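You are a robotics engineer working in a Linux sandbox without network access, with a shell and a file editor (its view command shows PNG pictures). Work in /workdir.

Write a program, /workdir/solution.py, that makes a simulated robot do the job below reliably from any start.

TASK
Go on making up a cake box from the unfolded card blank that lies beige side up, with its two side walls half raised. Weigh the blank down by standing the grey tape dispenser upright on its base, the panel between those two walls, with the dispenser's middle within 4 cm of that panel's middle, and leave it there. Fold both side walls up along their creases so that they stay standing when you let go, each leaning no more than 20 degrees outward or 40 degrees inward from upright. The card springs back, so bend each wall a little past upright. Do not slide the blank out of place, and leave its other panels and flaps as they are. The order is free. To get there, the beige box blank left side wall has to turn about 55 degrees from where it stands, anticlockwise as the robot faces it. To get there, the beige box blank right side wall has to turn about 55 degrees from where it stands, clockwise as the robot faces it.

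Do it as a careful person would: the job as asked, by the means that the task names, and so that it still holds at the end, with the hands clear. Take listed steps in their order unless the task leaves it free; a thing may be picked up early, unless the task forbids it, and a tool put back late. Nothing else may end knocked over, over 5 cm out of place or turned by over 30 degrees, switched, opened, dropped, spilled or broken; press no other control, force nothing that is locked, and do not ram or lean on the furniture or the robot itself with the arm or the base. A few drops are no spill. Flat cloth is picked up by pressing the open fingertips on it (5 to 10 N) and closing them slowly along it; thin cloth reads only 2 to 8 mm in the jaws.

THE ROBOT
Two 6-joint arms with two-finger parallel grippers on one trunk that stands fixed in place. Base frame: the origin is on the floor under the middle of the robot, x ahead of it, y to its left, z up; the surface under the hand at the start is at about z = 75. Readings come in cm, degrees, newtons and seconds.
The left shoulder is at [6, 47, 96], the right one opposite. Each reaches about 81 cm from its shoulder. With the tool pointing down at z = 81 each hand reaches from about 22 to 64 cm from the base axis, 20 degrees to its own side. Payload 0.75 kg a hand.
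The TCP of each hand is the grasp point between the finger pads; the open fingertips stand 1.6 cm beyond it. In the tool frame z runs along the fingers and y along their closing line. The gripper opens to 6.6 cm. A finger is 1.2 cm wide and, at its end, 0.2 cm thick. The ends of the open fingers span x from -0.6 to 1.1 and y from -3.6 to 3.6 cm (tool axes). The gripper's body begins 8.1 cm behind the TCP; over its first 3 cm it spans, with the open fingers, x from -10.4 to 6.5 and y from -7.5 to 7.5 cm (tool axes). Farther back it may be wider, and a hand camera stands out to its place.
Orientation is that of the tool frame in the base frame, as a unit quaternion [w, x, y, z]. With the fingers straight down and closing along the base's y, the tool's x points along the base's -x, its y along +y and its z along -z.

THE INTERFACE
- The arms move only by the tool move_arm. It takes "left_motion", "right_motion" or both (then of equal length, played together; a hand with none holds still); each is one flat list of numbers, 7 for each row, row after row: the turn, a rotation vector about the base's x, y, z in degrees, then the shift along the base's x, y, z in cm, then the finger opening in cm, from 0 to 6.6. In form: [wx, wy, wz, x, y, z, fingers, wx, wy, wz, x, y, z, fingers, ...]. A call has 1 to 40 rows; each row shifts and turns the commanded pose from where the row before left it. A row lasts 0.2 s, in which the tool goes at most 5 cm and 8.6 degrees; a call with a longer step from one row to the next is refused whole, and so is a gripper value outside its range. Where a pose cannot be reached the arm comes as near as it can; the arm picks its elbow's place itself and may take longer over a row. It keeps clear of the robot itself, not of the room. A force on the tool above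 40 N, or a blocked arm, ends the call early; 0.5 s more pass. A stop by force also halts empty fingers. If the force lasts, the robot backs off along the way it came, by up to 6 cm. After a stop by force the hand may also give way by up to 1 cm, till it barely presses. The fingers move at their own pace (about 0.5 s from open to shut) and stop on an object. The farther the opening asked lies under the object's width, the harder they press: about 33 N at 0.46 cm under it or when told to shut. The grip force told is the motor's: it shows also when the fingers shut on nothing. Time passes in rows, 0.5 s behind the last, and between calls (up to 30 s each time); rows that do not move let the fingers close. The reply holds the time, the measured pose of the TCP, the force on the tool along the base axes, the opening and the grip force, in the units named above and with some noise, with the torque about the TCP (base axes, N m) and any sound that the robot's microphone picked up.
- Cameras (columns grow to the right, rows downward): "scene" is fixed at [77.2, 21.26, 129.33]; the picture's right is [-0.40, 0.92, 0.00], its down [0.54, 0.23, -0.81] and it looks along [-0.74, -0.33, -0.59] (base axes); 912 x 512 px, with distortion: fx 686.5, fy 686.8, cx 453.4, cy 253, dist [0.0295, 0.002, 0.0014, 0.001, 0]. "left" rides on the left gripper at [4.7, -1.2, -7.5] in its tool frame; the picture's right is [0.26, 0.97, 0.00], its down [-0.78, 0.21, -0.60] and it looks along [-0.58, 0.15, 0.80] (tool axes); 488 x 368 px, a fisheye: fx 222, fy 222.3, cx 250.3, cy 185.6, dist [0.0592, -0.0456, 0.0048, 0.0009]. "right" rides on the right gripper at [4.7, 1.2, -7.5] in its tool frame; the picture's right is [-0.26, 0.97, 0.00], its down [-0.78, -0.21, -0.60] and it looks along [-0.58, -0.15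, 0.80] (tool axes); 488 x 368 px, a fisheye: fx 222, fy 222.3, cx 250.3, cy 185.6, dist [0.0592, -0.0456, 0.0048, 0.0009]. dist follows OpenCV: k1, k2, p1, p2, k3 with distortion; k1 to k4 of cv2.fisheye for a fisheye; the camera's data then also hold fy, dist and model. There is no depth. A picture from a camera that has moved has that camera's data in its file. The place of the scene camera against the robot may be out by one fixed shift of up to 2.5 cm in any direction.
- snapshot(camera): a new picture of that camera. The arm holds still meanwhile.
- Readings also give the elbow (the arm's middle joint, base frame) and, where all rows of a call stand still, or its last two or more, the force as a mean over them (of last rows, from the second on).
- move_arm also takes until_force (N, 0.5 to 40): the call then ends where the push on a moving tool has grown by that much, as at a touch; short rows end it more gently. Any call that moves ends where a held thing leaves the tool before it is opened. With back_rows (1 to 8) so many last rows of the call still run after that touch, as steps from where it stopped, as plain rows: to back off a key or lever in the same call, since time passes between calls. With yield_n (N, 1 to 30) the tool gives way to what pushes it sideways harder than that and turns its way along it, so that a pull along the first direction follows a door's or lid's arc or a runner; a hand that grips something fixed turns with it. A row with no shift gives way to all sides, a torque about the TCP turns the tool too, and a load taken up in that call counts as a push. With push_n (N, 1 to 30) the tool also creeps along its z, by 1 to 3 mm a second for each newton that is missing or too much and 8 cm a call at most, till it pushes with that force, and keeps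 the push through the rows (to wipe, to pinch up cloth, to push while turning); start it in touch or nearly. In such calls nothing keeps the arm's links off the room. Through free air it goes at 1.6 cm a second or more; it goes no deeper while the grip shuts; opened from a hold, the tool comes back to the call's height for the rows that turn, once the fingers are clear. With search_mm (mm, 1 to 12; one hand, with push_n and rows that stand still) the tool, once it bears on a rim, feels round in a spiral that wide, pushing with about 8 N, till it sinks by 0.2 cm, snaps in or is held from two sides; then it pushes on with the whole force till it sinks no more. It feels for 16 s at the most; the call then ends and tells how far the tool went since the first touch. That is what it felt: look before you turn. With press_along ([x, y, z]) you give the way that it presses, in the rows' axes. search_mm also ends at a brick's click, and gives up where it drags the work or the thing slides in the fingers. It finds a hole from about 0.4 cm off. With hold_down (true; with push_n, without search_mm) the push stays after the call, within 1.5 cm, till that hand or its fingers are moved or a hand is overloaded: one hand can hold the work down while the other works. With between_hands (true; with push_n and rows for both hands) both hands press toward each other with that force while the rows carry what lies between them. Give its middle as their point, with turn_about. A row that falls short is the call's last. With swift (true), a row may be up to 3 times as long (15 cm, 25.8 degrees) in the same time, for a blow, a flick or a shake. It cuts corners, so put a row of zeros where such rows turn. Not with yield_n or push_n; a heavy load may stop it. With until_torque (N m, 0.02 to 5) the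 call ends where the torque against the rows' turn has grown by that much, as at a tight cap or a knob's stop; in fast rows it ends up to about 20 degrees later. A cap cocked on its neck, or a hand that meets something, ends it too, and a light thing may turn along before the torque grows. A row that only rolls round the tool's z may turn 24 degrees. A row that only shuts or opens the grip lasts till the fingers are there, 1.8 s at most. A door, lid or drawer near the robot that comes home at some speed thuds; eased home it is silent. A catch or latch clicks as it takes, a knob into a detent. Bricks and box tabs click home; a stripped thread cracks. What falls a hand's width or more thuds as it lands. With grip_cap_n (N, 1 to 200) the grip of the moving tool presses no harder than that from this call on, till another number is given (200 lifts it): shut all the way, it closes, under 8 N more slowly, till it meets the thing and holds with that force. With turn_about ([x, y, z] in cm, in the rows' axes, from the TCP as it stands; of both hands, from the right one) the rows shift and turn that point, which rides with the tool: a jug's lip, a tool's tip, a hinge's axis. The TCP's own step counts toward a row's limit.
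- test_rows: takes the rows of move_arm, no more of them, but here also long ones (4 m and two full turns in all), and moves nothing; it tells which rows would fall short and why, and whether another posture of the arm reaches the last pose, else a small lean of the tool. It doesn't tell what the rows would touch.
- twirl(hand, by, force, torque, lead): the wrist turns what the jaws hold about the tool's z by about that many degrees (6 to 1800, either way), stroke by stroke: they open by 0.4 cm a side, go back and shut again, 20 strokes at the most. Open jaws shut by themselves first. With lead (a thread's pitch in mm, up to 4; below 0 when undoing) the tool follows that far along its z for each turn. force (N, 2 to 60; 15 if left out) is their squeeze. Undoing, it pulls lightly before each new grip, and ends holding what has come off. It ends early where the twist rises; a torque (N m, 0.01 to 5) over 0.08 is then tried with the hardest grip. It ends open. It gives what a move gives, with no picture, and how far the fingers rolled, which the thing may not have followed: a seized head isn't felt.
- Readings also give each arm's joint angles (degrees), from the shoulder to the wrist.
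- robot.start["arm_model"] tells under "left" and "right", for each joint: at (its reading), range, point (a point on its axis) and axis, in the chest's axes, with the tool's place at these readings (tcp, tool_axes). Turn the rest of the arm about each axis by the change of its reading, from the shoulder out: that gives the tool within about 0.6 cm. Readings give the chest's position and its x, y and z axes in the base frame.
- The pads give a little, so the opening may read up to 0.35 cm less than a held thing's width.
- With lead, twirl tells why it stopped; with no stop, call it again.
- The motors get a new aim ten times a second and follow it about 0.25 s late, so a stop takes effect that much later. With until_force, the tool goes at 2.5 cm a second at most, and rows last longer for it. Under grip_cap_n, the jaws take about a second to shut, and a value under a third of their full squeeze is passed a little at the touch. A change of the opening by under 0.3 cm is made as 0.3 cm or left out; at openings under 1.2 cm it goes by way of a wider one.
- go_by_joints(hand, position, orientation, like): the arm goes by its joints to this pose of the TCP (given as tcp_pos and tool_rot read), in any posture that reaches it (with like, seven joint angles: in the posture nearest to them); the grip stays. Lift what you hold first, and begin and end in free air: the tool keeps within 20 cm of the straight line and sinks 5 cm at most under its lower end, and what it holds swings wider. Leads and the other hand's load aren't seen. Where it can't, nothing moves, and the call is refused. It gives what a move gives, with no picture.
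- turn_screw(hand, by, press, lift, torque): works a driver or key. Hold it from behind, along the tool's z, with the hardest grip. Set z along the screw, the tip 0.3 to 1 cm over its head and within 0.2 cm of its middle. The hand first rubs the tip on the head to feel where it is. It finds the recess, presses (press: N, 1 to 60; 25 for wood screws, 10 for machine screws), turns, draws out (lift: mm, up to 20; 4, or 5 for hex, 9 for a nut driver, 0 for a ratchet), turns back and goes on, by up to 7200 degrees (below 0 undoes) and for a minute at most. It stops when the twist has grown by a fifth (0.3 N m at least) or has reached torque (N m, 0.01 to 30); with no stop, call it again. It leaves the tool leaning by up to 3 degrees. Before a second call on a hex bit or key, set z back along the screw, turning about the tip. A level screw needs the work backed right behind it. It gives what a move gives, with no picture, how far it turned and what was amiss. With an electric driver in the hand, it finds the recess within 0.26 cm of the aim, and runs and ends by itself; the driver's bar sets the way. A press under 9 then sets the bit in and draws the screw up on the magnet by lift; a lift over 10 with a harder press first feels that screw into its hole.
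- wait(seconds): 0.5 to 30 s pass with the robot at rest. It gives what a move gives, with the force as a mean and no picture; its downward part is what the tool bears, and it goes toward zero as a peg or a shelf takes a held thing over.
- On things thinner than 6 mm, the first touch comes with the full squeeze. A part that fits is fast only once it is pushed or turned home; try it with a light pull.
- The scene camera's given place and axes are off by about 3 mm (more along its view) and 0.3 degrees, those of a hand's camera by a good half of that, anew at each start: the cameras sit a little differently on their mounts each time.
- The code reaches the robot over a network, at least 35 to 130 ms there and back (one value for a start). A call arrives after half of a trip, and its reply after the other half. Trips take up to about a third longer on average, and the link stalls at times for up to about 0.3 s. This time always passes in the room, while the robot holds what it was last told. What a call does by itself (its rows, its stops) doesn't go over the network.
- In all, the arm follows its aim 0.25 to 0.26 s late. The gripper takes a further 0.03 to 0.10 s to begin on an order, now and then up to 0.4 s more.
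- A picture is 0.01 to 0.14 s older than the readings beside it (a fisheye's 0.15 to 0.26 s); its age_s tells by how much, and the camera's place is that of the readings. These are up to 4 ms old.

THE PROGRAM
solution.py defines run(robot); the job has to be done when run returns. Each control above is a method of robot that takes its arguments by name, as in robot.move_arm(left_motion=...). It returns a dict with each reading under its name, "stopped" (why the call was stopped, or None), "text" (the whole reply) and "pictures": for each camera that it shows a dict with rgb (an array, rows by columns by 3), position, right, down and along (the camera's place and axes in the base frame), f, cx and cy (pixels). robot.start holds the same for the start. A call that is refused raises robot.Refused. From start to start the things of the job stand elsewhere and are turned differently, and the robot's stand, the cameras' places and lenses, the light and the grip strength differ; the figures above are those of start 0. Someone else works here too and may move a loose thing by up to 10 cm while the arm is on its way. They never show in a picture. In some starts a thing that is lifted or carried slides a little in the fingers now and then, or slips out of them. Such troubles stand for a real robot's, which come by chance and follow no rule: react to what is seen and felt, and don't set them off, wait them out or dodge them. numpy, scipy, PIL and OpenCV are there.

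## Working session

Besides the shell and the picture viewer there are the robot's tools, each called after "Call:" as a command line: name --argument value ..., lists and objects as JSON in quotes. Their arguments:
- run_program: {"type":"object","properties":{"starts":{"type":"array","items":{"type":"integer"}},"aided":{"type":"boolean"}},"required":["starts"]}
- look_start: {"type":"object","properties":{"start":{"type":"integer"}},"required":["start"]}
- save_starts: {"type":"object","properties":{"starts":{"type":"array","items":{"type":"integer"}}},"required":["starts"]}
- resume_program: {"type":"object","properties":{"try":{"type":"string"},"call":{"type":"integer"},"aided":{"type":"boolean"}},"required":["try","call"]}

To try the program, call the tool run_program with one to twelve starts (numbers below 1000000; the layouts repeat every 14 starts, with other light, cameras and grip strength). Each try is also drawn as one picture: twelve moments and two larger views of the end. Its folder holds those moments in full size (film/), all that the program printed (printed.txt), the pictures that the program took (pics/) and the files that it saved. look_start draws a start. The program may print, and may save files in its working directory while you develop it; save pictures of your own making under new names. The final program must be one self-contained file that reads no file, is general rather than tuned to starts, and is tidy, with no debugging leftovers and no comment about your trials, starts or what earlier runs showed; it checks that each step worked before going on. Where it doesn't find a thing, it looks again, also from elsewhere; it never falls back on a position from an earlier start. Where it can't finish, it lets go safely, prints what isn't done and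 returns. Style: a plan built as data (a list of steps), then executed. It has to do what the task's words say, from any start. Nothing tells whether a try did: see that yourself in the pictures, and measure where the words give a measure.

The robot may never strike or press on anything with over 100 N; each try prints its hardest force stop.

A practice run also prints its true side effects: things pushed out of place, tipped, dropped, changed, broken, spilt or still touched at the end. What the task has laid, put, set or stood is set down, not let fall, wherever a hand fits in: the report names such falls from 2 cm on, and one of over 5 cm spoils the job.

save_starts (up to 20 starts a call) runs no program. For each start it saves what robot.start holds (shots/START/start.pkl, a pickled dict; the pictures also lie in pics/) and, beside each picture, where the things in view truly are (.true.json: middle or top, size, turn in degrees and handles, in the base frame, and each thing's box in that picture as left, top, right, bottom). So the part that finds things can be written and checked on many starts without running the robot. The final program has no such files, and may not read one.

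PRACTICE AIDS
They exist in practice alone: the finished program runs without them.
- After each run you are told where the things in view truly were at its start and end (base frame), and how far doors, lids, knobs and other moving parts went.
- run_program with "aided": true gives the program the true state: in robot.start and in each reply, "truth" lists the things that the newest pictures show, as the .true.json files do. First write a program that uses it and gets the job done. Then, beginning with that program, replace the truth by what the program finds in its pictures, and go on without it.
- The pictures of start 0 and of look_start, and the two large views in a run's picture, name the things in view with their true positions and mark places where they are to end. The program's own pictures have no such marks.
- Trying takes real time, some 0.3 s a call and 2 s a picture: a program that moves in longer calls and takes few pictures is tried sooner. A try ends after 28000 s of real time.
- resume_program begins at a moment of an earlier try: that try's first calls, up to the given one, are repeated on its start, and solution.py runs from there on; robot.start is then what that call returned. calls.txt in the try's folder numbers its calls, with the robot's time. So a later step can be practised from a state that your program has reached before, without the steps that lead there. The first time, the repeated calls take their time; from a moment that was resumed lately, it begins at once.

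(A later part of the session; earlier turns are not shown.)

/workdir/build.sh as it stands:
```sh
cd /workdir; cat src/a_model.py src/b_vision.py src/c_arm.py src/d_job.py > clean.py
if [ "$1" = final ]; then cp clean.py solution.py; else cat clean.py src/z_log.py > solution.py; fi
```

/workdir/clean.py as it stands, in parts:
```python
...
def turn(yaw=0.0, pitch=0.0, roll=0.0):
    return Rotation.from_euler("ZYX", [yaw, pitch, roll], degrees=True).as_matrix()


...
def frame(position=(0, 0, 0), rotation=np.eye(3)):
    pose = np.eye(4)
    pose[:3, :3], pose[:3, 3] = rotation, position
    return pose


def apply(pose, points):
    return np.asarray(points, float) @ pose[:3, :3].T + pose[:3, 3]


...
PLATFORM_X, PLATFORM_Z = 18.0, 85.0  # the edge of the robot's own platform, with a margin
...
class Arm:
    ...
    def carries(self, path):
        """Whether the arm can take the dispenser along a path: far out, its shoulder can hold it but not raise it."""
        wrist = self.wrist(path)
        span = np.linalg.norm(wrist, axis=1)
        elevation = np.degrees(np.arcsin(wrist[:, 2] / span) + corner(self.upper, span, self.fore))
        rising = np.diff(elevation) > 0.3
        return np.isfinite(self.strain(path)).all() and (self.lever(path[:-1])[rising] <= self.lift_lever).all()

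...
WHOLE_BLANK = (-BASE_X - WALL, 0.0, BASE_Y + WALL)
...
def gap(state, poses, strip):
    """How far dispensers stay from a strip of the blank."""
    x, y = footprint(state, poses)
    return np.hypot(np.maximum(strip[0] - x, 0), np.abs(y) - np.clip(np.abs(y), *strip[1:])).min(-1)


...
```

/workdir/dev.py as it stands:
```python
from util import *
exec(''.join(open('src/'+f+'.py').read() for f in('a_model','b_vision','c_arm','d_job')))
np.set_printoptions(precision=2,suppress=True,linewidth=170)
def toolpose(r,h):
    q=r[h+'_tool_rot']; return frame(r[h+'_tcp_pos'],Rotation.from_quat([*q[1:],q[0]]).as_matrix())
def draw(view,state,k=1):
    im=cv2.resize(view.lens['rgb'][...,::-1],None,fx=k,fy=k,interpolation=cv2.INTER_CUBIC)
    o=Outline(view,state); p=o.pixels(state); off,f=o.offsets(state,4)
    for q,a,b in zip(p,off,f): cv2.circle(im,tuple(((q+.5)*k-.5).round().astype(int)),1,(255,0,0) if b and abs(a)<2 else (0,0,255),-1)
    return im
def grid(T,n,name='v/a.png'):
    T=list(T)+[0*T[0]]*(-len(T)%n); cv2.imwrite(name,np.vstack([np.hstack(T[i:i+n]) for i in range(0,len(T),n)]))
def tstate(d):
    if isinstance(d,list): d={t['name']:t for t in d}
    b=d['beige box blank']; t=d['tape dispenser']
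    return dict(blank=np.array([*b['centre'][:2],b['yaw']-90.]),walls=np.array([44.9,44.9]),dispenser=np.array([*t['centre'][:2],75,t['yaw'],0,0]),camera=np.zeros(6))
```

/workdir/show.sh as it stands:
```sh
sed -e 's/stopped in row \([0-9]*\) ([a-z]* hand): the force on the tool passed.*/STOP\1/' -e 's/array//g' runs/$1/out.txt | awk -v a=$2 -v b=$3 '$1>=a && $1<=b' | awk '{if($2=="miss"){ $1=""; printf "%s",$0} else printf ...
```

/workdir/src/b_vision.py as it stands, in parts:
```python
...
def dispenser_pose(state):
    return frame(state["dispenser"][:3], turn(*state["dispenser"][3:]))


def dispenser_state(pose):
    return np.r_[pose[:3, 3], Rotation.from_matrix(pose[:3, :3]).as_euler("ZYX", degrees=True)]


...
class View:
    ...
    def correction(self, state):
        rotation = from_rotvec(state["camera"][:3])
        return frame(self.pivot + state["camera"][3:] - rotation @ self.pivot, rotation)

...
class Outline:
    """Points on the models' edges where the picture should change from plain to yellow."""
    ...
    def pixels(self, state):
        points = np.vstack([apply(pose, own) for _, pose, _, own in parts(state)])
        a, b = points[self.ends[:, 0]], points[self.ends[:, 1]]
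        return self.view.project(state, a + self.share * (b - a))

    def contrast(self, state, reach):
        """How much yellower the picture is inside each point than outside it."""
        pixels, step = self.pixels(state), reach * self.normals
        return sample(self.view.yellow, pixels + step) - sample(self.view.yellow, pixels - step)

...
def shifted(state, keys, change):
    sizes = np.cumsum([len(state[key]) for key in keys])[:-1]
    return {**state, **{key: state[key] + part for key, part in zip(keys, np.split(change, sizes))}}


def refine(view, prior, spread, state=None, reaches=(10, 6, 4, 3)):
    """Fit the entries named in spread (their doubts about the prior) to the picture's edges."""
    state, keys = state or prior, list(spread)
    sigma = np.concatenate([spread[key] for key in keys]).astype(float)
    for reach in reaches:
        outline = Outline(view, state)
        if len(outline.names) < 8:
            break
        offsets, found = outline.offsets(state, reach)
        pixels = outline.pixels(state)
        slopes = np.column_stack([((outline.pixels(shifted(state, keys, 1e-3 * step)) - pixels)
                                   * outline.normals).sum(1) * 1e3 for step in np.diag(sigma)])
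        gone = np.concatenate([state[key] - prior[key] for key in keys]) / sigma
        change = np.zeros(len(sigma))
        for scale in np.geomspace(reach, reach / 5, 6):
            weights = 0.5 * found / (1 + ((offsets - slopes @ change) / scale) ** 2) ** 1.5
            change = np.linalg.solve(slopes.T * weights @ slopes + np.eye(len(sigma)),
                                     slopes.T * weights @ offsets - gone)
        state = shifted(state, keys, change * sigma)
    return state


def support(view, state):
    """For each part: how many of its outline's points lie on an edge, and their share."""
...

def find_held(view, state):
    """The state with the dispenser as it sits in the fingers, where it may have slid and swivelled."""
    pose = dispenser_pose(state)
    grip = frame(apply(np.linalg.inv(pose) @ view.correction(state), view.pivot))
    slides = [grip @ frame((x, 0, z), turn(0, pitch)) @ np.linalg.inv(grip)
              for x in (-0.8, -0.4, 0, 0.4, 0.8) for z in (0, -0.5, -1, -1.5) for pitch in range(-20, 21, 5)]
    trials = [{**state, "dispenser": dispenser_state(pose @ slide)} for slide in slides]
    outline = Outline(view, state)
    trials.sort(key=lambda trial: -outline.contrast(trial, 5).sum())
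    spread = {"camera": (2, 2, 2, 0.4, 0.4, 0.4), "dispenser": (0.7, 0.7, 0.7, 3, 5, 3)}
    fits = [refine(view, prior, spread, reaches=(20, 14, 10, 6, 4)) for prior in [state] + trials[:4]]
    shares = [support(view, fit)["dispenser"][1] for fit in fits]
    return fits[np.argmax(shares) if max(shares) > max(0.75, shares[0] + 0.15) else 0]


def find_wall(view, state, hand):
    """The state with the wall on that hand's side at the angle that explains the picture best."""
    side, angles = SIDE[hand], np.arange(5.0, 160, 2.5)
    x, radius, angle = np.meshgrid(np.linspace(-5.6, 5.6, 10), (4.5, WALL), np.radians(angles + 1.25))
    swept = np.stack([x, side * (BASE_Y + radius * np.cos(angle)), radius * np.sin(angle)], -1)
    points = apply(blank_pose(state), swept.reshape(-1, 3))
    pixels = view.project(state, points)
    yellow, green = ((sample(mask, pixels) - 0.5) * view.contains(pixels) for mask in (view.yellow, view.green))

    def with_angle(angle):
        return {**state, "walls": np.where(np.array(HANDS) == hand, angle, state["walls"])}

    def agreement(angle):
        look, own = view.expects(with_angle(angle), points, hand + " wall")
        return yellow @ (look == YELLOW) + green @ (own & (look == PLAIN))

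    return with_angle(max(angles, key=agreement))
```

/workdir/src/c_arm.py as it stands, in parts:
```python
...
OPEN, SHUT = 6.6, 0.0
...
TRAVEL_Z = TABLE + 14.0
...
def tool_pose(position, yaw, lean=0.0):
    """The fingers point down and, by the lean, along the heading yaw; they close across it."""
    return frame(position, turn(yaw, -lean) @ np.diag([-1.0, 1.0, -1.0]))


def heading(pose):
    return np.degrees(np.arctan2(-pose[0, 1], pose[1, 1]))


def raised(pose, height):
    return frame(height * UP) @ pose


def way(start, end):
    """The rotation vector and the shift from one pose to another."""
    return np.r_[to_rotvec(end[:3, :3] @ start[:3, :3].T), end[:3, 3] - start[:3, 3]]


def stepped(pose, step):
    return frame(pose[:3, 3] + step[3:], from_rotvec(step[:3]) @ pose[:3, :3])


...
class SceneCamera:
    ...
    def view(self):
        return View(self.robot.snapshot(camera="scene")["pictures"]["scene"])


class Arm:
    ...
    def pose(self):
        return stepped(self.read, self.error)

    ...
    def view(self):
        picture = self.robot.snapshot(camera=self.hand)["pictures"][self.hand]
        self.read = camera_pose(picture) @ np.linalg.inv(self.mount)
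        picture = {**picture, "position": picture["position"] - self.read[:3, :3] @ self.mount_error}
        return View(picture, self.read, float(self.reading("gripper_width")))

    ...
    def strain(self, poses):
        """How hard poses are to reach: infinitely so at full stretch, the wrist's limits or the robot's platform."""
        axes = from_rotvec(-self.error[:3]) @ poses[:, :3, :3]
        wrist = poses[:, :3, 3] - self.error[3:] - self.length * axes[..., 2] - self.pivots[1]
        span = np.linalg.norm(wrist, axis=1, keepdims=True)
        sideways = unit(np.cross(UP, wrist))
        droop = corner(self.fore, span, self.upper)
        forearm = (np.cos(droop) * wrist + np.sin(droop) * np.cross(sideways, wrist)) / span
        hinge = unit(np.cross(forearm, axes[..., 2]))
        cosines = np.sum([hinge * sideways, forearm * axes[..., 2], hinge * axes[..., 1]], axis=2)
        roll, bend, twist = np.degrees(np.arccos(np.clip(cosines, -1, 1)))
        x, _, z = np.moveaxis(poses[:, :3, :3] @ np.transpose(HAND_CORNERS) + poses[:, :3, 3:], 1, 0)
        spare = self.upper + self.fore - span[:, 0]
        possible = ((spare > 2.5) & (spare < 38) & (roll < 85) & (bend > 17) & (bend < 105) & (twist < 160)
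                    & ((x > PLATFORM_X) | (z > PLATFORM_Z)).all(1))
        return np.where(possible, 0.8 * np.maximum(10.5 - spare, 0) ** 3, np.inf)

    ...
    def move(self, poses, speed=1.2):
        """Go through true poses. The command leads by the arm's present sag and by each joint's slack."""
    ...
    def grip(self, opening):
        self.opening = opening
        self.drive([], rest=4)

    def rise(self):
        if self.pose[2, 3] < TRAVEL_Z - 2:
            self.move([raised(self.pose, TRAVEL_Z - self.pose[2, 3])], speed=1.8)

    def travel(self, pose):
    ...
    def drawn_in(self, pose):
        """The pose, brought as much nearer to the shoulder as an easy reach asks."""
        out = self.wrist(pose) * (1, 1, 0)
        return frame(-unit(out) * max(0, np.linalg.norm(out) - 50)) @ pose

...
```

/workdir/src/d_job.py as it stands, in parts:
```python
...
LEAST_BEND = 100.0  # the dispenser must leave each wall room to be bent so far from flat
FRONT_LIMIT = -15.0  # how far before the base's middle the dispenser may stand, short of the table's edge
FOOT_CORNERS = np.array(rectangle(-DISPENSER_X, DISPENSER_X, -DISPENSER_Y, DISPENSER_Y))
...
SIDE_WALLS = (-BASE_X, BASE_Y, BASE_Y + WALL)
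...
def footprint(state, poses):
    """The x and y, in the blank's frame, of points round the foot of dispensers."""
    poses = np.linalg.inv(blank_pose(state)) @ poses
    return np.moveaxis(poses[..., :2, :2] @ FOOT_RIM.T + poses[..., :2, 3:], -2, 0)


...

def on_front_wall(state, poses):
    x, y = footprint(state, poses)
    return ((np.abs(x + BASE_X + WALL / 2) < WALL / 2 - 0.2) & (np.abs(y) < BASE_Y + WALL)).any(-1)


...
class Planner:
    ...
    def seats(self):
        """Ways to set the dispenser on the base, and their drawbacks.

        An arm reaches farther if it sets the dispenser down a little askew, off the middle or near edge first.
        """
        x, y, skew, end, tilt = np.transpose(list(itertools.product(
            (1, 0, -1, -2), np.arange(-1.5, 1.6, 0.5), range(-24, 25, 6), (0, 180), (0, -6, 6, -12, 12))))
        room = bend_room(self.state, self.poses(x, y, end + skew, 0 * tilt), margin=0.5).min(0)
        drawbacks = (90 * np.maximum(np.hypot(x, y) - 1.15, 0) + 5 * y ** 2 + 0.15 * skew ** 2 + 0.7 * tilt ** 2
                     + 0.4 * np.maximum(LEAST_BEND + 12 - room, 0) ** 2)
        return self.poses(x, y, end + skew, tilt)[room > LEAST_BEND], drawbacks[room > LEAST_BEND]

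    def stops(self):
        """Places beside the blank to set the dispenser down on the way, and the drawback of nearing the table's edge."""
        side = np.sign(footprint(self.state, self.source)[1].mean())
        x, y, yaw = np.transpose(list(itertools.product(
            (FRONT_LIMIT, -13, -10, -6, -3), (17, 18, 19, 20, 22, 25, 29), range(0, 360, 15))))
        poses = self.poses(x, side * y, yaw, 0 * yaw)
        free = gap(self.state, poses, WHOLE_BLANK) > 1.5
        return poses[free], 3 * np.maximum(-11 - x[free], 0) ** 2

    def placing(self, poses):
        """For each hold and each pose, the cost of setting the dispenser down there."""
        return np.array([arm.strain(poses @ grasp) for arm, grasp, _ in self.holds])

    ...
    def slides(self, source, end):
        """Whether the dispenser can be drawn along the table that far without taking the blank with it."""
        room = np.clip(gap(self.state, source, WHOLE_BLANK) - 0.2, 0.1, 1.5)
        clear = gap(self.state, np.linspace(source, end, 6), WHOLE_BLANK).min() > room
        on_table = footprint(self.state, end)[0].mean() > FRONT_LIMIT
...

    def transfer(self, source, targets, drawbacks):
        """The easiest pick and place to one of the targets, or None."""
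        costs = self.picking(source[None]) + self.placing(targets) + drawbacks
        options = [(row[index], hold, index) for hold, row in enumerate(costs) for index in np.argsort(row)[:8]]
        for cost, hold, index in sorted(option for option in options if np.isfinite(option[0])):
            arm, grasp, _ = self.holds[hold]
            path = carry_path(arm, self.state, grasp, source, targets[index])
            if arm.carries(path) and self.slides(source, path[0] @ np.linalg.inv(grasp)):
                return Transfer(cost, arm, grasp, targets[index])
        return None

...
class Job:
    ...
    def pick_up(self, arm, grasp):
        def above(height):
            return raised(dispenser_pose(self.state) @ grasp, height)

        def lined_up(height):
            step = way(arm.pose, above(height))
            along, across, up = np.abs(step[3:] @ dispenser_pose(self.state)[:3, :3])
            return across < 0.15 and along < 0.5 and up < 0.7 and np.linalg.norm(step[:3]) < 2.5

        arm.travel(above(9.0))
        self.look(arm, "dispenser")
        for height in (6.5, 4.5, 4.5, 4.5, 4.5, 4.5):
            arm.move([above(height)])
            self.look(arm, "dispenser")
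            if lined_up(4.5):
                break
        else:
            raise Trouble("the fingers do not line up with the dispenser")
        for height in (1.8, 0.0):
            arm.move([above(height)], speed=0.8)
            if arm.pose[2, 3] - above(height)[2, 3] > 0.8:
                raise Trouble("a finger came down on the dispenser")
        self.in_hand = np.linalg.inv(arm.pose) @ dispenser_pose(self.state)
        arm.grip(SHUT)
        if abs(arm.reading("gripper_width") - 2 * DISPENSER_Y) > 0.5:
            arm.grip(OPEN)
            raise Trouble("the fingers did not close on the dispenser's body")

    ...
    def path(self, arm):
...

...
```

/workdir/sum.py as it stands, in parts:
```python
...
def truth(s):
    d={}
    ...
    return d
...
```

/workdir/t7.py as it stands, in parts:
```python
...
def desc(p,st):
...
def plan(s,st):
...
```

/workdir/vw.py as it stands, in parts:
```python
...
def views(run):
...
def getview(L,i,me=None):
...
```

```bash
cd /workdir; sh show.sh 012_start3 10 55 | sed 's/miss \[[^]]*\]//' | cut -c1-150; sh show.sh 012_start11 20 50 | sed 's/miss \[[^]]*\]//' | cut -c1-150
```

```text
10 mv r 25.1 [36.38, -13.66, 86.51] F6 5.4 w 6.6  span 45.6
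11 true [30.9, -11.0, 78.6] -50.0 0
12 mv r 27.0 [36.44, -13.64, 88.95] F10 -9.5 w 6.6  span 46.2
13 true [30.9, -11.0, 78.6] -50.0 0
14 mv r 34.1 [36.62, -13.29, 95.94] F9 -0.6 w 6.6  span 49.4
15 true [30.9, -11.0, 78.6] -50.0 0
16 mv r 38.2 [28.08, -43.97, 99.16] F13 1.6 w 6.6  span 31.6
17 true [30.9, -11.0, 78.6] -50.0 0
17 survey {'walls': ([45., 45.]), 'dispenser': ([ 31.01, -10.86, 75.02, -49.45, 0.05, 0.01]), 'blank': ([38.2 , 12.16, -0.06]), 'pressed': False}
17 cal ('left',) [-0.07 0. 0.26] [ 1.8 0.42 -2.97 -0.04 0.09 -0.18] [38.2 12.16 -0.06]
17 cal ('right',) [-0.1 -0.11 0.11] [-1.24 0.06 0.76 0.02 0.07 -0.15] [38.2 12.16 -0.06]
17 pick_up right [-0. 33.] -> [ -1. -0.5 0.6 -162. 0. -12. ]
18 mv r 46.1 [30.87, -11.41, 86.23] F7 5.7 w 6.6  span 43.0
19 true [30.9, -11.0, 78.6] -50.0 0
19 look r [-0.74 0.15 0.82 -0.16 0.06 0.05] [(85, 0.9), (21, 0.84), (0, 0.0), (54, 0.92)] rel [ 0.19 -0.45 11.25]
20 mv r 47.7 [31.02, -11.12, 84.16] F6 5.1 w 6.6  span 42.1
21 true [30.9, -11.0, 78.6] -50.0 0
21 look r [-0.54 0.32 0.93 -0.13 0.07 0.02] [(85, 0.83), (14, 0.67), (0, 0.0), (54, 0.89)] rel [ 0.02 -0.11 9.15]
22 mv r 49.3 [31.16, -11.0, 82.02] F7 5.5 w 6.6  span 42.1
23 true [30.9, -11.0, 78.6] -50.0 0
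23 look r [-0.29 0.41 1.1 -0.03 0.08 -0.06] [(84, 0.91), (8, 0.53), (0, 0.0), (48, 0.83)] rel [-0.08 0.09 6.95]
24 mv r 51.3 [30.94, -11.09, 79.46] F7 6.3 w 6.6  span 41.8
25 mv r 52.8 [31.14, -10.94, 77.7] F15 6.9 w 6.6  span 42.1
26 mv r 54.4 [31.14, -10.94, 77.68] F16 7.5 w 5.78 
27 mv r 56.3 [30.86, -11.33, 79.13] F22 -17.5 w 5.78  span 42.1
28 mv r 57.5 [31.09, -11.06, 80.14] F19 -16.2 w 5.78  span 42.1
29 mv r 59.1 [30.88, -11.18, 84.12] F16 -16.3 w 5.78  span 42.1
30 mv r 61.0 [32.84, -6.33, 85.1] F14 -2.3 w 5.78  span 42.8
31 mv r 62.6 [33.51, -2.29, 84.33] F16 -1.5 w 5.78  span 43.6
32 mv r 64.1 [35.0, 2.0, 84.44] F19 -1.6 w 5.78  span 46.3
33 mv r 65.7 [36.39, 6.59, 84.52] F22 -2.6 w 5.78  span 50.6
34 mv r 67.3 [37.46, 11.15, 84.41] F29 -2.8 w 5.78  span 56.2
35 true [37.9, 10.8, 85.2] -163.0 11
35 hold [-2.02 -0.5 0.42 -0.04 0.11 -0.12] [ 37.02 11.3 80.84 -167.63 -6.56 -13.76] tcp in disp [-0.03 -0.71 3.39] [-0.63 -0.01 -0.78]
36 mv r 69.4 [37.29, 11.46, 82.38] F13 -5.4 w 5.78  span 54.8
37 true [37.6, 11.2, 83.2] -157.0 11
37 hold [-1.52 -0.6 -0.71 0.39 0.06 -0.09] [ 37.71 11.59 78.93 -163.15 1.9 -11.21] tcp in disp [-0.1 -0.64 3.31] [-0.6 -0.03 -0.8 ]
38 mv r 71.6 [36.86, 11.31, 79.97] F1 -0.4 w 5.78  span 54.6
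39 mv r 72.4 [36.78, 11.26, 79.51] F6 1.3 w 5.78 
40 mv r 73.2 [36.8, 11.25, 79.13] F5 0.3 w 5.78 
41 mv r 73.9 [36.81, 11.31, 79.04] F8 2.9 w 5.78 
42 mv r 74.7 [36.86, 11.34, 78.94] F4 3.2 w 5.78 
42 touch [ 37.16 11.43 75.48 -162.61 0.41 -11.92]
43 mv r 76.2 [36.88, 11.4, 79.01] F19 3.7 w 6.6 
44 mv r 79.6 [37.03, 11.37, 82.24] F9 -9.1 w 6.6  span 54.8
45 mv r 81.3 [37.26, 11.95, 89.76] F8 -6.5 w 6.6  span 55.9
46 true [37.3, 11.6, 78.7] -156.0 0
46 look r [-1.35 -0.32 -0.58 0.49 0.11 -0.17] [(124, 0.98), (18, 1.0), (26, 1.0), (91, 0.94)] rel [-0.44 -0.16 14.59]
47 mv r 87.1 [37.62, -2.73, 90.56] F20 -1.2 w 6.6  span 52.9
48 true [37.3, 11.6, 78.7] -156.0 0
48 look r [-1.49 0.12 0.47 -0.03 0.12 -0.11] [(141, 0.97), (27, 0.96), (36, 1.0), (68, 0.93)] rel [ 5.31 13.45 15.43]
48 wall ('right',) 45.0
48 push_wall ('right', np.float64(45.0), np.float64(112.65602837298083))
49 mv r 89.8 [37.97, -4.5, 83.86] F13 -1.9 w 6.6  span 44.1
50 true [37.3, 11.6, 78.7] -156.0 0
50 look r [-0.56 0.06 1.03 -0.07 0.35 -0.12] [(118, 0.98), (7, 0.5), (24, 1.0), (39, 0.95)] rel [ 5.52 15. 8.72]
51 mv r 92.3 [37.99, -4.68, 78.33] F14 6.4 w 6.6  span 44.3
52 mv r 98.1 [38.44, 2.82, 80.98] F20 3.8 w 6.6  span 49.9
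53 mv r 100.1 [38.46, 5.6, 80.92] F24 5.7 w 6.6  span 52.2
54 mv r 103.0 [38.02, -3.01, 82.32] F13 -9.2 w 6.6  span 45.5
55 mv r 104.8 [38.42, -2.78, 88.98] F9 -9.3 w 6.6  span 46.8


20 mv r 42.5 [37.94, -17.75, 79.87] F15 -13.8 w 5.79  span 45.3
21 mv r 44.0 [38.12, -17.61, 84.22] F17 -16.5 w 5.79  span 45.7
22 mv r 46.2 [38.39, -11.96, 84.35] F15 -1.3 w 5.79  span 47.6
23 mv r 47.9 [38.67, -6.41, 84.06] F16 -2.7 w 5.79  span 49.6
24 mv r 49.7 [38.81, -0.34, 83.95] F21 -1.9 w 5.79  span 52.2
25 mv r 51.5 [39.18, 5.07, 83.9] F23 -2.7 w 5.79  span 54.7
26 mv r 53.5 [39.66, 11.3, 84.18] F35 -4.7 w 5.79  span 58.4
27 true [39.5, 11.6, 85.2] -163.0 16
27 hold [-0.14 -2.76 -1.15 -0.19 0.68 -0.09] [ 39.09 12.52 81.31 -161.97 -5.6 -12.78] tcp in disp [ 0.02 -0.04 2.88] [-0.57 0.01 -0.82]
28 mv r 56.4 [40.24, 11.0, 81.21] F34 -12.0 w 5.79  span 57.3
29 true [39.9, 11.4, 82.3] -163.0 15
29 hold [ 0.33 -2.21 -0.72 -0.3 0.78 0. ] [ 39.74 12.5 78.69 -161.16 2.84 -14.52] tcp in disp [-0.16 0.06 2.64] [-0.52 0.06 -0.85]
30 mv r 58.8 [40.04, 11.03, 79.28] F33 -1.3 w 5.79  span 58.2
31 mv r 59.6 [40.02, 11.02, 78.94] F32 -0.8 w 5.79 
32 mv r 60.4 [40.06, 11.07, 78.91] F9 0.1 w 5.79 
33 mv r 61.1 [40.07, 11.09, 78.63] F5 -0.4 w 5.79 
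34 mv r 61.9 [40.06, 11.08, 78.35] F9 0.0 w 5.79 
35 mv r 62.6 [40.08, 11.13, 78.27] F4 1.7 w 5.79 
36 mv r 63.4 [40.09, 11.15, 78.13] F11 2.5 w 5.79 
36 touch [ 39.47 12.49 75.57 -161.61 0.59 -12.59]
37 mv r 65.3 [40.02, 11.21, 78.06] F5 -0.8 w 6.59 
38 mv r 68.7 [40.19, 11.41, 81.57] F7 -7.0 w 6.59  span 58.5
39 mv r 70.8 [40.46, 11.82, 89.52] F8 -7.6 w 6.59  span 59.6
40 true [39.6, 12.2, 78.7] -163.0 0
40 look r [ 0.06 -2.32 -1.82 -0.14 0.83 -0.06] [(139, 0.99), (24, 1.0), (27, 1.0), (95, 0.9)] rel [-0.61 -0.09 14.49]
41 mv r 78.4 [40.84, -3.04, 90.24] F7 6.4 w 6.59  span 50.6
42 true [39.6, 12.2, 78.7] -163.0 0
42 look r [-2.78 -0.64 -0.89 -0.36 0.64 -0.62] [(160, 0.95), (21, 1.0), (34, 1.0), (54, 0.87)] rel [ 3.46 14.53 14.65]
42 wall ('right',) 45.0
42 push_wall ('right', np.float64(45.0), 113.0)
43 mv r 80.8 [41.21, -4.45, 83.92] F5 4.7 w 6.59  span 46.9
44 true [39.6, 12.2, 78.7] -163.0 0
44 look r [-2.24 -0.18 -0.15 -0.72 0.69 -0.61] [(106, 0.95), (3, 0.5), (16, 0.84), (38, 0.83)] rel [ 3.64 15.89 8.32]
45 mv r 82.7 [41.21, -4.17, 79.22] F12 6.6 w 6.59  span 46.9
46 mv r 88.0 [41.92, 3.31, 81.53] F18 4.8 w 6.59  span 51.5
47 mv r 90.0 [41.51, 5.9, 81.16] F18 6.0 w 6.59  span 52.3
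48 mv r 93.0 [41.41, -2.59, 82.82] F19 -7.7 w 6.59  span 48.1
49 mv r 94.7 [41.62, -2.42, 89.85] F9 -8.6 w 6.59  span 49.2
50 mv r 96.1 [41.38, -2.74, 90.07] F19 -0.8 w 6.59  span 52.1
```

View /workdir/runs/012_start3/film.png

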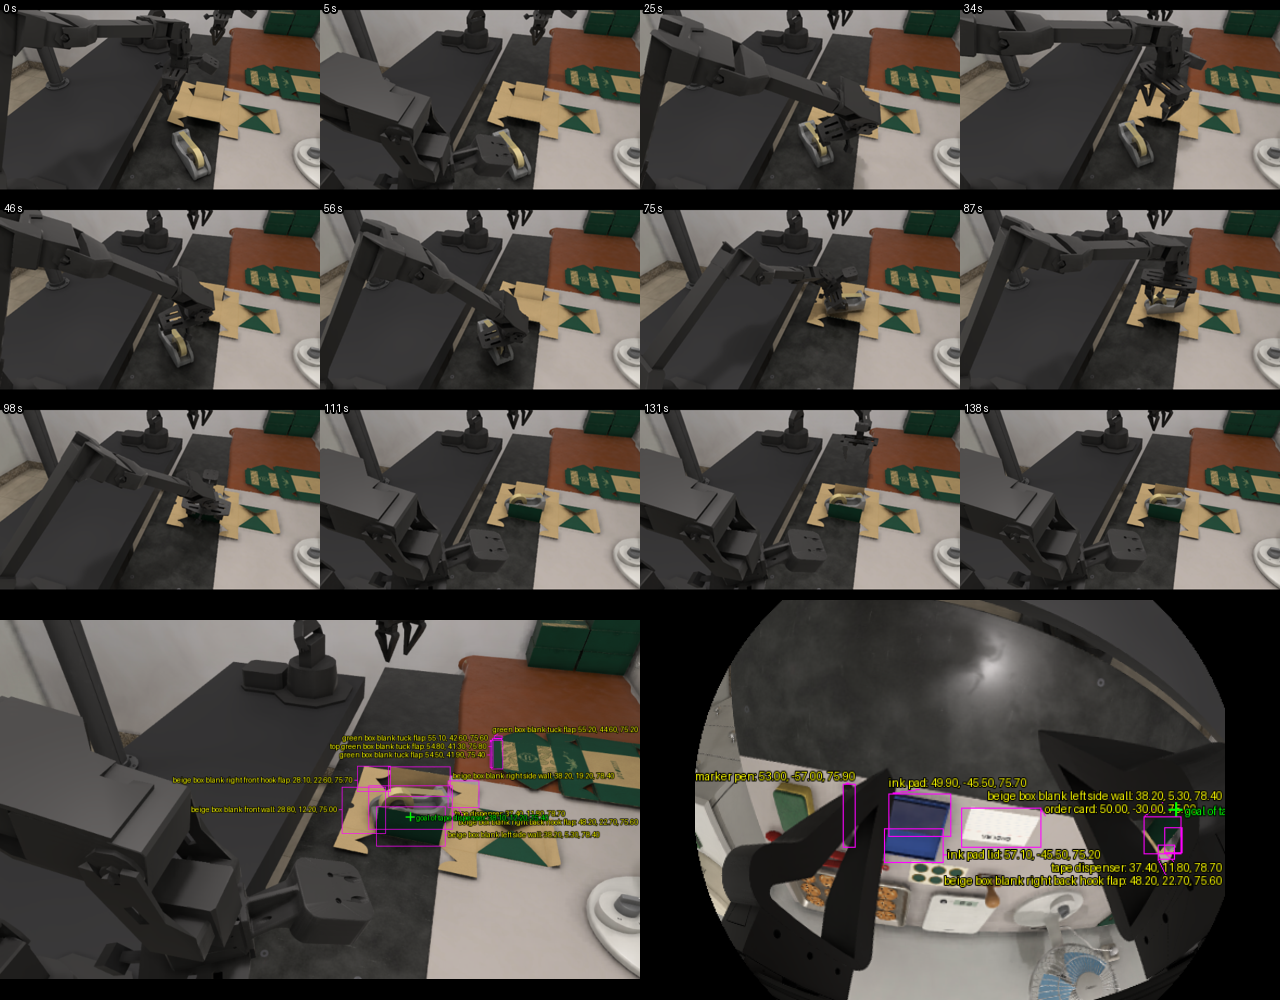

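```bash
cd /workdir; python3 - <<'E'
p='src/b_vision.py'; s=open(p).read()
s=s.replace('''def refine(view, prior, spread, state=None, reaches=(10, 6, 4, 3)):
    """Fit the entries named in spread (their doubts about the prior) to the picture's edges."""''','''def refine(view, prior, spread, state=None, reaches=(10, 6, 4, 3), tie=dict):
    """Fit the entries named in spread (their doubts about the prior) to the picture's edges.

    tie completes a state with the entries that follow from the fitted ones.
    """''')
s=s.replace("outline.pixels(shifted(state, keys, 1e-3 * step))","outline.pixels(tie(shifted(state, keys, 1e-3 * step)))")
s=s.replace("state = shifted(state, keys, change * sigma)","state = tie(shifted(state, keys, change * sigma))")
a=s.index('def find_held'); b=s.index('def find_wall')
s=s[:a]+'''def find_held(view, state):
    """The state with the hand's pose refitted, and the dispenser as it has slid and swivelled between the pads."""
    held = np.linalg.inv(view.correction(state)) @ dispenser_pose(state)
    pads = apply(np.linalg.inv(held), view.pivot)

    def tie(trial):
        x, z, pitch = trial["slide"]
        slide = frame(pads + (x, 0, z), turn(0, pitch)) @ frame(-pads)
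        return {**trial, "dispenser": dispenser_state(view.correction(trial) @ held @ slide)}

    outline, spread = Outline(view, state), {"camera": (2, 2, 2, 0.4, 0.4, 0.4), "slide": (0.4, 0.4, 3)}
    trials = [tie({**state, "slide": np.array(slide)})
              for slide in itertools.product((-0.8, -0.4, 0, 0.4, 0.8), (0, -0.5, -1, -1.5), range(-20, 21, 5))]
    trials.sort(key=lambda trial: -outline.contrast(trial, 5).sum())
    fits = [refine(view, prior, spread, reaches=(20, 14, 10, 6, 4), tie=tie)
            for prior in [{**state, "slide": np.zeros(3)}] + trials[:4]]
    shares = [support(view, fit)["dispenser"][1] for fit in fits]
    return fits[np.argmax(shares) if max(shares) > max(0.75, shares[0] + 0.15) else 0]


'''+s[b:]
open(p,'w').write(s)

p='src/d_job.py'; s=open(p).read()
s=s.replace('''        self.in_hand = np.linalg.inv(arm.pose) @ dispenser_pose(self.state)
        arm.grip(SHUT)
''','''        miss = way(grasp, np.linalg.inv(dispenser_pose(self.state)) @ arm.pose)
        self.in_hand = np.linalg.inv(stepped(grasp, miss * (0, 1, 0, 1, 0, 1)))  # the jaws even out the rest
        arm.grip(SHUT)
''')
s=s.replace("(0, -6, 6, -12, 12))))","range(-15, 16, 5))))")
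open(p,'w').write(s)
p='src/c_arm.py'; s=open(p).read()
s=s.replace('''        if self.pose[2, 3] < TRAVEL_Z - 2:
            self.move([raised(self.pose, TRAVEL_Z - self.pose[2, 3])], speed=1.8)
''','''        """Lift the hand straight up above the things on the table, and then out of a far reach."""
        missing = TRAVEL_Z - self.pose[2, 3]
        if missing > 2:
            self.move([raised(self.pose, max(missing - 3, 0)), self.drawn_in(raised(self.pose, missing))], speed=1.8)
''')
s=s.replace("0.8 * np.maximum(10.5 - spare, 0) ** 3","0.16 * np.maximum(10.5 - spare, 0) ** 4")
open(p,'w').write(s)
E
cat > t25.py <<'E'
from t21 import *
T=[]
for run in sys.argv[1:]:
    L,S=views(run); last=-9
    for i,k,(st,me,ih,_) in [x for x in S if x[1]=='check_hold'][:4]:
        v=getview(L,i,me); st['pressed']=False
        if i-last>3:
            G=np.linalg.inv(ih); g=tool_pose(G[:3,3]*(1,0,1),0 if abs(heading(G))<90 else 180,np.degrees(np.arccos(-G[2,2]))); H=np.linalg.inv(stepped(g,way(g,G)*(0,1,0,1,0,1))); err=me[v.hand][0]
        last=i
        f=find_held(v,{**st,'dispenser':dispenser_state(stepped(v.read,err)@H),'camera':err}); T.append(draw(v,f)); err=f['camera']; H=np.linalg.inv(stepped(v.read,err))@dispenser_pose(f)
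        tr=[(t['centre'],t['yaw'],t['tilt']) for t in L[i][2].get('truth',[]) if t['name']=='tape dispenser']
        print(run,i,f['slide'],apply(dispenser_pose(f),[0,0,3.6]),f['dispenser'][3:],tr,np.array(list(support(v,f).values()))[[0,3]].ravel())
grid(T[::2],3)
E
python3 t25.py 012_start3 012_start11 010_start8 009_start6; python3 t7.py
```

```text
012_start3 35 [ 0.12 -0.25  0.07] [37.26 10.93 84.96] [-162.86    0.6   -10.25] [([37.9, 10.8, 85.2], -163.0, 11)] [ 0.   0.  16.   0.3]
012_start3 37 [-0.   -0.04 -0.52] [37.44 11.24 82.94] [-157.77    6.58   -8.53] [([37.6, 11.2, 83.2], -157.0, 11)] [ 5.    1.   15.    0.29]
012_start11 27 [ 0.32 -0.17  1.52] [39.27 11.69 84.96] [-163.52   -2.48  -12.71] [([39.5, 11.6, 85.2], -163.0, 16)] [ 6.    1.   13.    0.24]
012_start11 29 [ 0.11 -0.27 -1.21] [39.51 11.45 81.78] [-163.07    1.7   -12.16] [([39.9, 11.4, 82.3], -163.0, 15)] [ 4.    1.   20.    0.37]
010_start8 28 [ 0.01 -0.03 -0.43] [34.77  4.01 85.45] [73.48  0.37 -0.86] [([35.0, 3.5, 85.1], 75.0, 2)] [49.    0.96 34.    0.83]
010_start8 30 [-0.01 -0.01  0.11] [34.46  4.12 81.32] [75.25  0.5  -0.48] [([34.5, 3.7, 81.2], 76.0, 1)] [24.    0.96 33.    0.87]
010_start8 59 [-0.16  0.12  1.98] [49.85  4.19 86.12] [172.92   1.74   0.6 ] [([49.6, 3.8, 86.1], 170.0, 1)] [ 4.    1.   27.    0.44]
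010_start8 61 [-0.01  0.05 -0.39] [49.47  4.31 81.69] [171.9   -0.82   1.85] [([49.1, 3.9, 81.6], 169.0, 3)] [ 0.    0.   27.    0.44]
009_start6 32 [0.11 0.06 2.14] [ 47.27 -12.38  83.48] [-78.45   2.49   1.42] [([47.6, -12.2, 83.3], -79.0, 2)] [57.    1.   26.    0.41]
009_start6 34 [-0.01  0.01 -0.08] [ 47.09 -12.29  82.11] [-80.5   -3.03   1.16] [([47.4, -12.0, 81.8], -80.0, 4)] [85.    0.98 31.    0.52]
009_start6 60 [-0.01 -0.26  1.1 ] [ 47.85 -11.86  83.52] [-80.69   1.16   1.09] [([47.9, -11.9, 83.3], -81.0, 1)] [50.    1.   22.    0.36]
009_start6 62 [ 0.01 -0.01 -0.08] [ 47.1  -12.33  81.74] [-80.8   -0.23  -0.77] [([47.4, -12.2, 81.4], -81.0, 1)] [84.    0.97 24.    0.38]
0 [33.4  9.1] r c386 L27 e180 [-1.0, -0.5, -168.0, -10.0] sp 44.0 53.5 lev 41.7 h7 0.1s
1 [38.1 18.1] r c200 L0 e0 [-10.0, -19.0, -15.0, 0.0] sp 41.8 51.2 lev 41.8 h4 | l c256 L12 e0 [1.0, 0.0, 0.0, 0.0] sp 50.2 40.9 lev 51.3 h7 0.1s
2 [38.9  9.3] r c559 L20 e180 [-1.0, -1.0, -168.0, -15.0] sp 36.3 55.2 lev 39.0 h7 0.1s
3 [38.1 12.2] r c638 L33 e180 [-1.0, -0.5, -162.0, -15.0] sp 45.1 55.3 lev 44.6 h7 0.3s
4 [46.8  5.1] r c489 L33 e180 [-1.0, -0.5, -168.0, -10.0] sp 47.8 54.9 lev 46.8 h7 0.1s
5 [45.4  3.2] r c377 L33 e180 [-1.0, -0.5, -168.0, -5.0] sp 30.9 53.7 lev 33.7 h7 0.1s
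6 [43.9 16.6] r c248 L0 e0 [-15.0, -18.0, -45.0, 0.0] sp 45.6 51.0 lev 45.5 h4 | l c257 L12 e0 [1.0, 0.0, 0.0, 0.0] sp 49.7 46.2 lev 51.3 h7 0.2s
7 [40.4  3.7] r c318 L27 e0 [-1.0, -0.5, 6.0, 5.0] sp 42.7 53.5 lev 39.8 h7 0.1s
8 [47.3  4.1] r c581 L20 e0 [-1.0, -1.0, 6.0, 15.0] sp 37.7 55.6 lev 40.5 h7 0.1s
9 [41.7 16.5] r c285 L0 e0 [-15.0, -18.0, 135.0, 0.0] sp 51.0 50.0 lev 51.0 h4 | l c245 L12 e180 [1.0, 0.0, 180.0, 0.0] sp 48.9 44.6 lev 50.6 h7 0.2s
10 [40.5  1.4] r c272 L20 e0 [-1.0, -0.5, 6.0, 5.0] sp 43.0 52.7 lev 40.9 h7 0.1s
11 [40.6 12.9] r c869 L33 e180 [-1.0, -1.0, -162.0, -15.0] sp 44.9 56.5 lev 44.0 h7 3.5s
12 [41.5  6.5] r c436 L27 e0 [-1.0, -0.5, 12.0, 10.0] sp 31.4 54.5 lev 34.6 h7 0.1s
13 [42.7  9.1] r c586 L33 e180 [-1.0, -0.5, -168.0, -15.0] sp 45.5 55.1 lev 43.5 h7 0.1s
```

View /workdir/v/a.png

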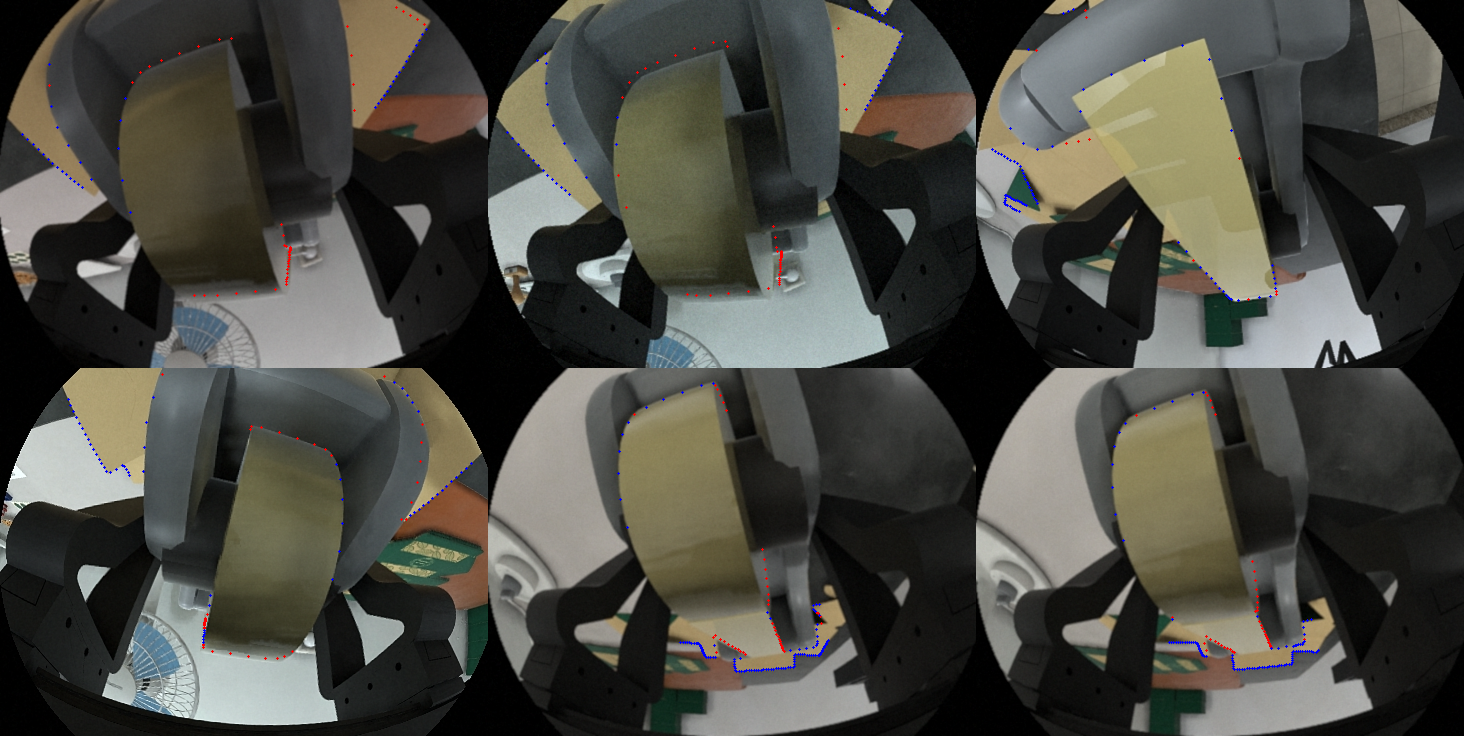

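```bash
cd /workdir; cat > t26.py <<'E'
from t7 import *
def g(k):
    rng=np.random.default_rng(k); s=k%14; st=tstate(truth(s))
    while 1:
        d=st['dispenser'].copy()
        if k>=1000:
            st['blank']=np.array([rng.uniform(33,48),rng.uniform(1,19),0]); d[:2]=st['blank'][:2]-(rng.uniform(1,5),rng.uniform(24,36)); d[3]=rng.uniform(-180,180)
        else:
            a=rng.uniform(0,6.28); d[:2]+=rng.uniform(4,10)*np.array([np.cos(a),np.sin(a)]); d[3]+=rng.uniform(-15,15)
        t={**st,'dispenser':d}
        if gap(t,dispenser_pose(t),WHOLE_BLANK)>0.2: return plan(s,t)
if __name__=='__main__':
  import re
  for R in (range(280),range(1000,1150)):
    o=Pool().map(g,R); print(len(o),'two',sum('|' in x for x in o),'none',sum('none' in x for x in o))
    print('\n'.join(sorted(x for x in o if 'none' in x or max(map(float,sum(re.findall(r'sp ([\d.]+) ([\d.]+)',x),())))>57 or max(map(float,re.findall(r'lev ([\d.]+)',x)))>55)[:24]))
E
time python3 t26.py
```

```text
280 two 72 none 0
9 [41.7 16.5] r c528 L27 e0 [-15.0, -18.0, 135.0, 0.0] sp 55.1 47.6 lev 55.7 h4 | l c245 L12 e180 [1.0, 0.0, 180.0, 0.0] sp 48.9 44.6 lev 50.6 h7 0.2s
150 two 43 none 3
0 [37.41 15.42] r c1064 L33 e180 [-2.0, -1.0, -162.0, -15.0] sp 40.3 57.1 lev 43.0 h7 8.6s
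10 [47.04 11.63] [ 43.9  -23.62  86.89] none 9.7s
13 [42.22 13.67] r c200 L0 e0 [-10.0, -19.0, 165.0, 0.0] sp 46.8 49.3 lev 46.8 h4 | r c1151 L33 e180 [-2.0, -1.0, -162.0, -15.0] sp 47.2 57.5 lev 47.6 h7 8.6s
3 [45.32 12.32] r c1208 L33 e180 [-2.0, -1.5, -168.0, -15.0] sp 44.5 57.8 lev 46.2 h7 4.2s
5 [39.06 15.66] [37.84 -9.4  33.79] none 10.8s
5 [45.89 12.82] [ 42.96 -19.11  11.89] none 5.5s
9 [40.27 14.24] r c1073 L33 e180 [-2.0, -1.0, -162.0, -15.0] sp 42.5 57.2 lev 41.3 h7 6.9s
real	2m16.669s
user	4m1.968s
sys	0m1.773s
```

```bash
cd /workdir; python3 - <<'E'
p='src/d_job.py'; s=open(p).read()
a=s.index('    def stops(self):'); b=s.index('    def placing(self')
s=s[:a]+'''    def stops(self):
        """Places to set the dispenser down on the way, and their drawbacks: near the table's edge, or on the card."""
        side = np.sign(footprint(self.state, self.source)[1].mean())
        x, y, yaw = np.transpose(list(itertools.product(
            (FRONT_LIMIT, -15, -13, -10, -6, -3), (6, 10, 13, 15, 17, 18, 19, 20, 22, 25, 29), range(0, 360, 15))))
        poses = self.poses(x, side * y, yaw, 0 * yaw)
        drawbacks = 0.3 * np.maximum(-11 - x, 0) ** 4 + 600 * (gap(self.state, poses, WHOLE_BLANK) < 1.25)
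        free = gap(self.state, poses, SIDE_WALLS) > 1.25
        return poses[free], drawbacks[free]

'''+s[b:]
s=s.replace("FRONT_LIMIT = -15.0","FRONT_LIMIT = -17.0")
open(p,'w').write(s)
E
python3 t7.py | grep '|'; sed -i 's/range(280),//' t26.py; time python3 t26.py; python3 fake.py 9 "mover(3,-8,20)" slip; sh build.sh
```

```text
1 [38.1 18.1] r c205 L0 e0 [-13.0, -18.0, -15.0, 0.0] sp 41.8 50.9 lev 41.8 h4 | l c232 L0 e0 [1.0, 0.0, 0.0, 0.0] sp 50.7 44.0 lev 50.6 h7 0.1s
6 [43.9 16.6] r c205 L0 e0 [-13.0, -19.0, 150.0, 0.0] sp 45.6 51.1 lev 45.5 h4 | l c312 L27 e180 [1.0, 0.0, 180.0, 0.0] sp 48.0 42.6 lev 51.1 h7 0.6s
9 [41.7 16.5] r c242 L0 e0 [-13.0, -18.0, 165.0, 0.0] sp 51.0 50.9 lev 51.0 h4 | l c279 L20 e180 [1.0, 0.0, 180.0, 0.0] sp 49.4 42.7 lev 51.1 h7 0.3s
  EVENT move 14
stand the dispenser on the base: the dispenser is not where it was seen
  grip right
  released [ 43.2  -17.2   78.79 140.     0.01   0.03]
  EVENT slip 28
stand the dispenser on the base: the right arm was stopped: slip
  grip right
  released [ 28.74  -1.51  75.   164.99  -0.02  -0.02]
  grip left
  released [ 42.68  16.45  75.01 179.98  -0.04   0.06]
  push right 45.0 113
  push left 45.0 113
Done: the dispenser stands on the base and both side walls are up.
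9 114 calls [  0.98  -0.05   0.   179.98   0.     0.  ] [96. 96.] [] 40Traceback (most recent call last):
  File "/workdir/t26.py", line 15, in <module>
    o=Pool().map(g,R); print(len(o),'two',sum('|' in x for x in o),'none',sum('none' in x for x in o))
    return self._map_async(func, iterable, mapstar, chunksize).get()
           ~~~~~~~~~~~~~~~^^^^^^^^^^^^^^^^^^^^^^^^^^^^^^^^^^^^
    iterable = list(iterable)
TypeError: 'int' object is not iterable

real	0m0.340s
user	0m0.298s
sys	0m0.045s
```

```bash
cd /workdir; python3 - <<'E'
p='src/d_job.py'; s=open(p).read()
s=s.replace('''            if arm.carries(path) and self.slides(source, path[0] @ np.linalg.inv(grasp)):
''','''            carried = path @ np.linalg.inv(grasp)
            if (arm.carries(path) and self.slides(source, carried[0])
                    and platform_gap(carried).min() > min(0, platform_gap(source) - 0.3)):
''')
s=s.replace('''def on_front_wall(''','''def platform_gap(poses):
    return (poses[..., 0, :2] @ FOOT_CORNERS.T).min(-1) + poses[..., 0, 3] - PLATFORM_X


def on_front_wall(''')
s=s.replace("free = gap(self.state, poses, SIDE_WALLS) > 1.25","free = (gap(self.state, poses, SIDE_WALLS) > 1.25) & (platform_gap(poses) > 1)")
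open(p,'w').write(s)
E
python3 t7.py | grep '|'; sed -i 's/(range(1000,1150))/(range(140),range(1000,1150))/' t26.py; time python3 t26.py; sh build.sh
```

```text
1 [38.1 18.1] r c202 L0 e0 [-10.0, -18.0, 180.0, 0.0] sp 41.8 52.1 lev 41.8 h4 | l c250 L12 e180 [1.0, 0.0, 0.0, 0.0] sp 50.2 47.2 lev 50.9 h7 0.1s
6 [43.9 16.6] r c205 L0 e0 [-13.0, -19.0, 150.0, 0.0] sp 45.6 51.1 lev 45.5 h4 | l c312 L27 e180 [1.0, 0.0, 180.0, 0.0] sp 48.0 42.6 lev 51.1 h7 0.6s
9 [41.7 16.5] r c242 L0 e0 [-13.0, -18.0, -15.0, 0.0] sp 51.0 50.9 lev 51.0 h4 | l c279 L20 e0 [1.0, 0.0, 0.0, 0.0] sp 49.4 42.7 lev 51.1 h7 0.3s
140 two 35 none 0
9 [41.7 16.5] r c485 L27 e0 [-13.0, -18.0, -15.0, 0.0] sp 55.1 49.8 lev 55.7 h4 | l c279 L20 e0 [1.0, 0.0, 0.0, 0.0] sp 49.4 42.7 lev 51.1 h7 0.2s
150 two 51 none 0
4 [47.43 17.1 ] r c207 L0 e0 [-13.0, -22.0, 120.0, 0.0] sp 48.6 50.8 lev 48.6 h4 | l c347 L20 e180 [1.0, 0.0, 180.0, 0.0] sp 52.3 46.5 lev 55.3 h7 0.6s
5 [47.92 17.6 ] r c352 L12 e0 [-13.0, -22.0, 120.0, 0.0] sp 54.1 49.8 lev 54.5 h4 | l c343 L20 e180 [1.0, 0.0, 180.0, 0.0] sp 52.2 46.6 lev 55.2 h7 0.4s
9 [46.78 15.78] r c205 L0 e180 [-13.0, -22.0, -60.0, 0.0] sp 47.8 49.4 lev 47.8 h4 | l c370 L20 e0 [1.0, 0.0, 0.0, 0.0] sp 53.2 46.8 lev 56.2 h7 1.0s
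real	1m33.887s
user	3m1.669s
sys	0m1.251s
```

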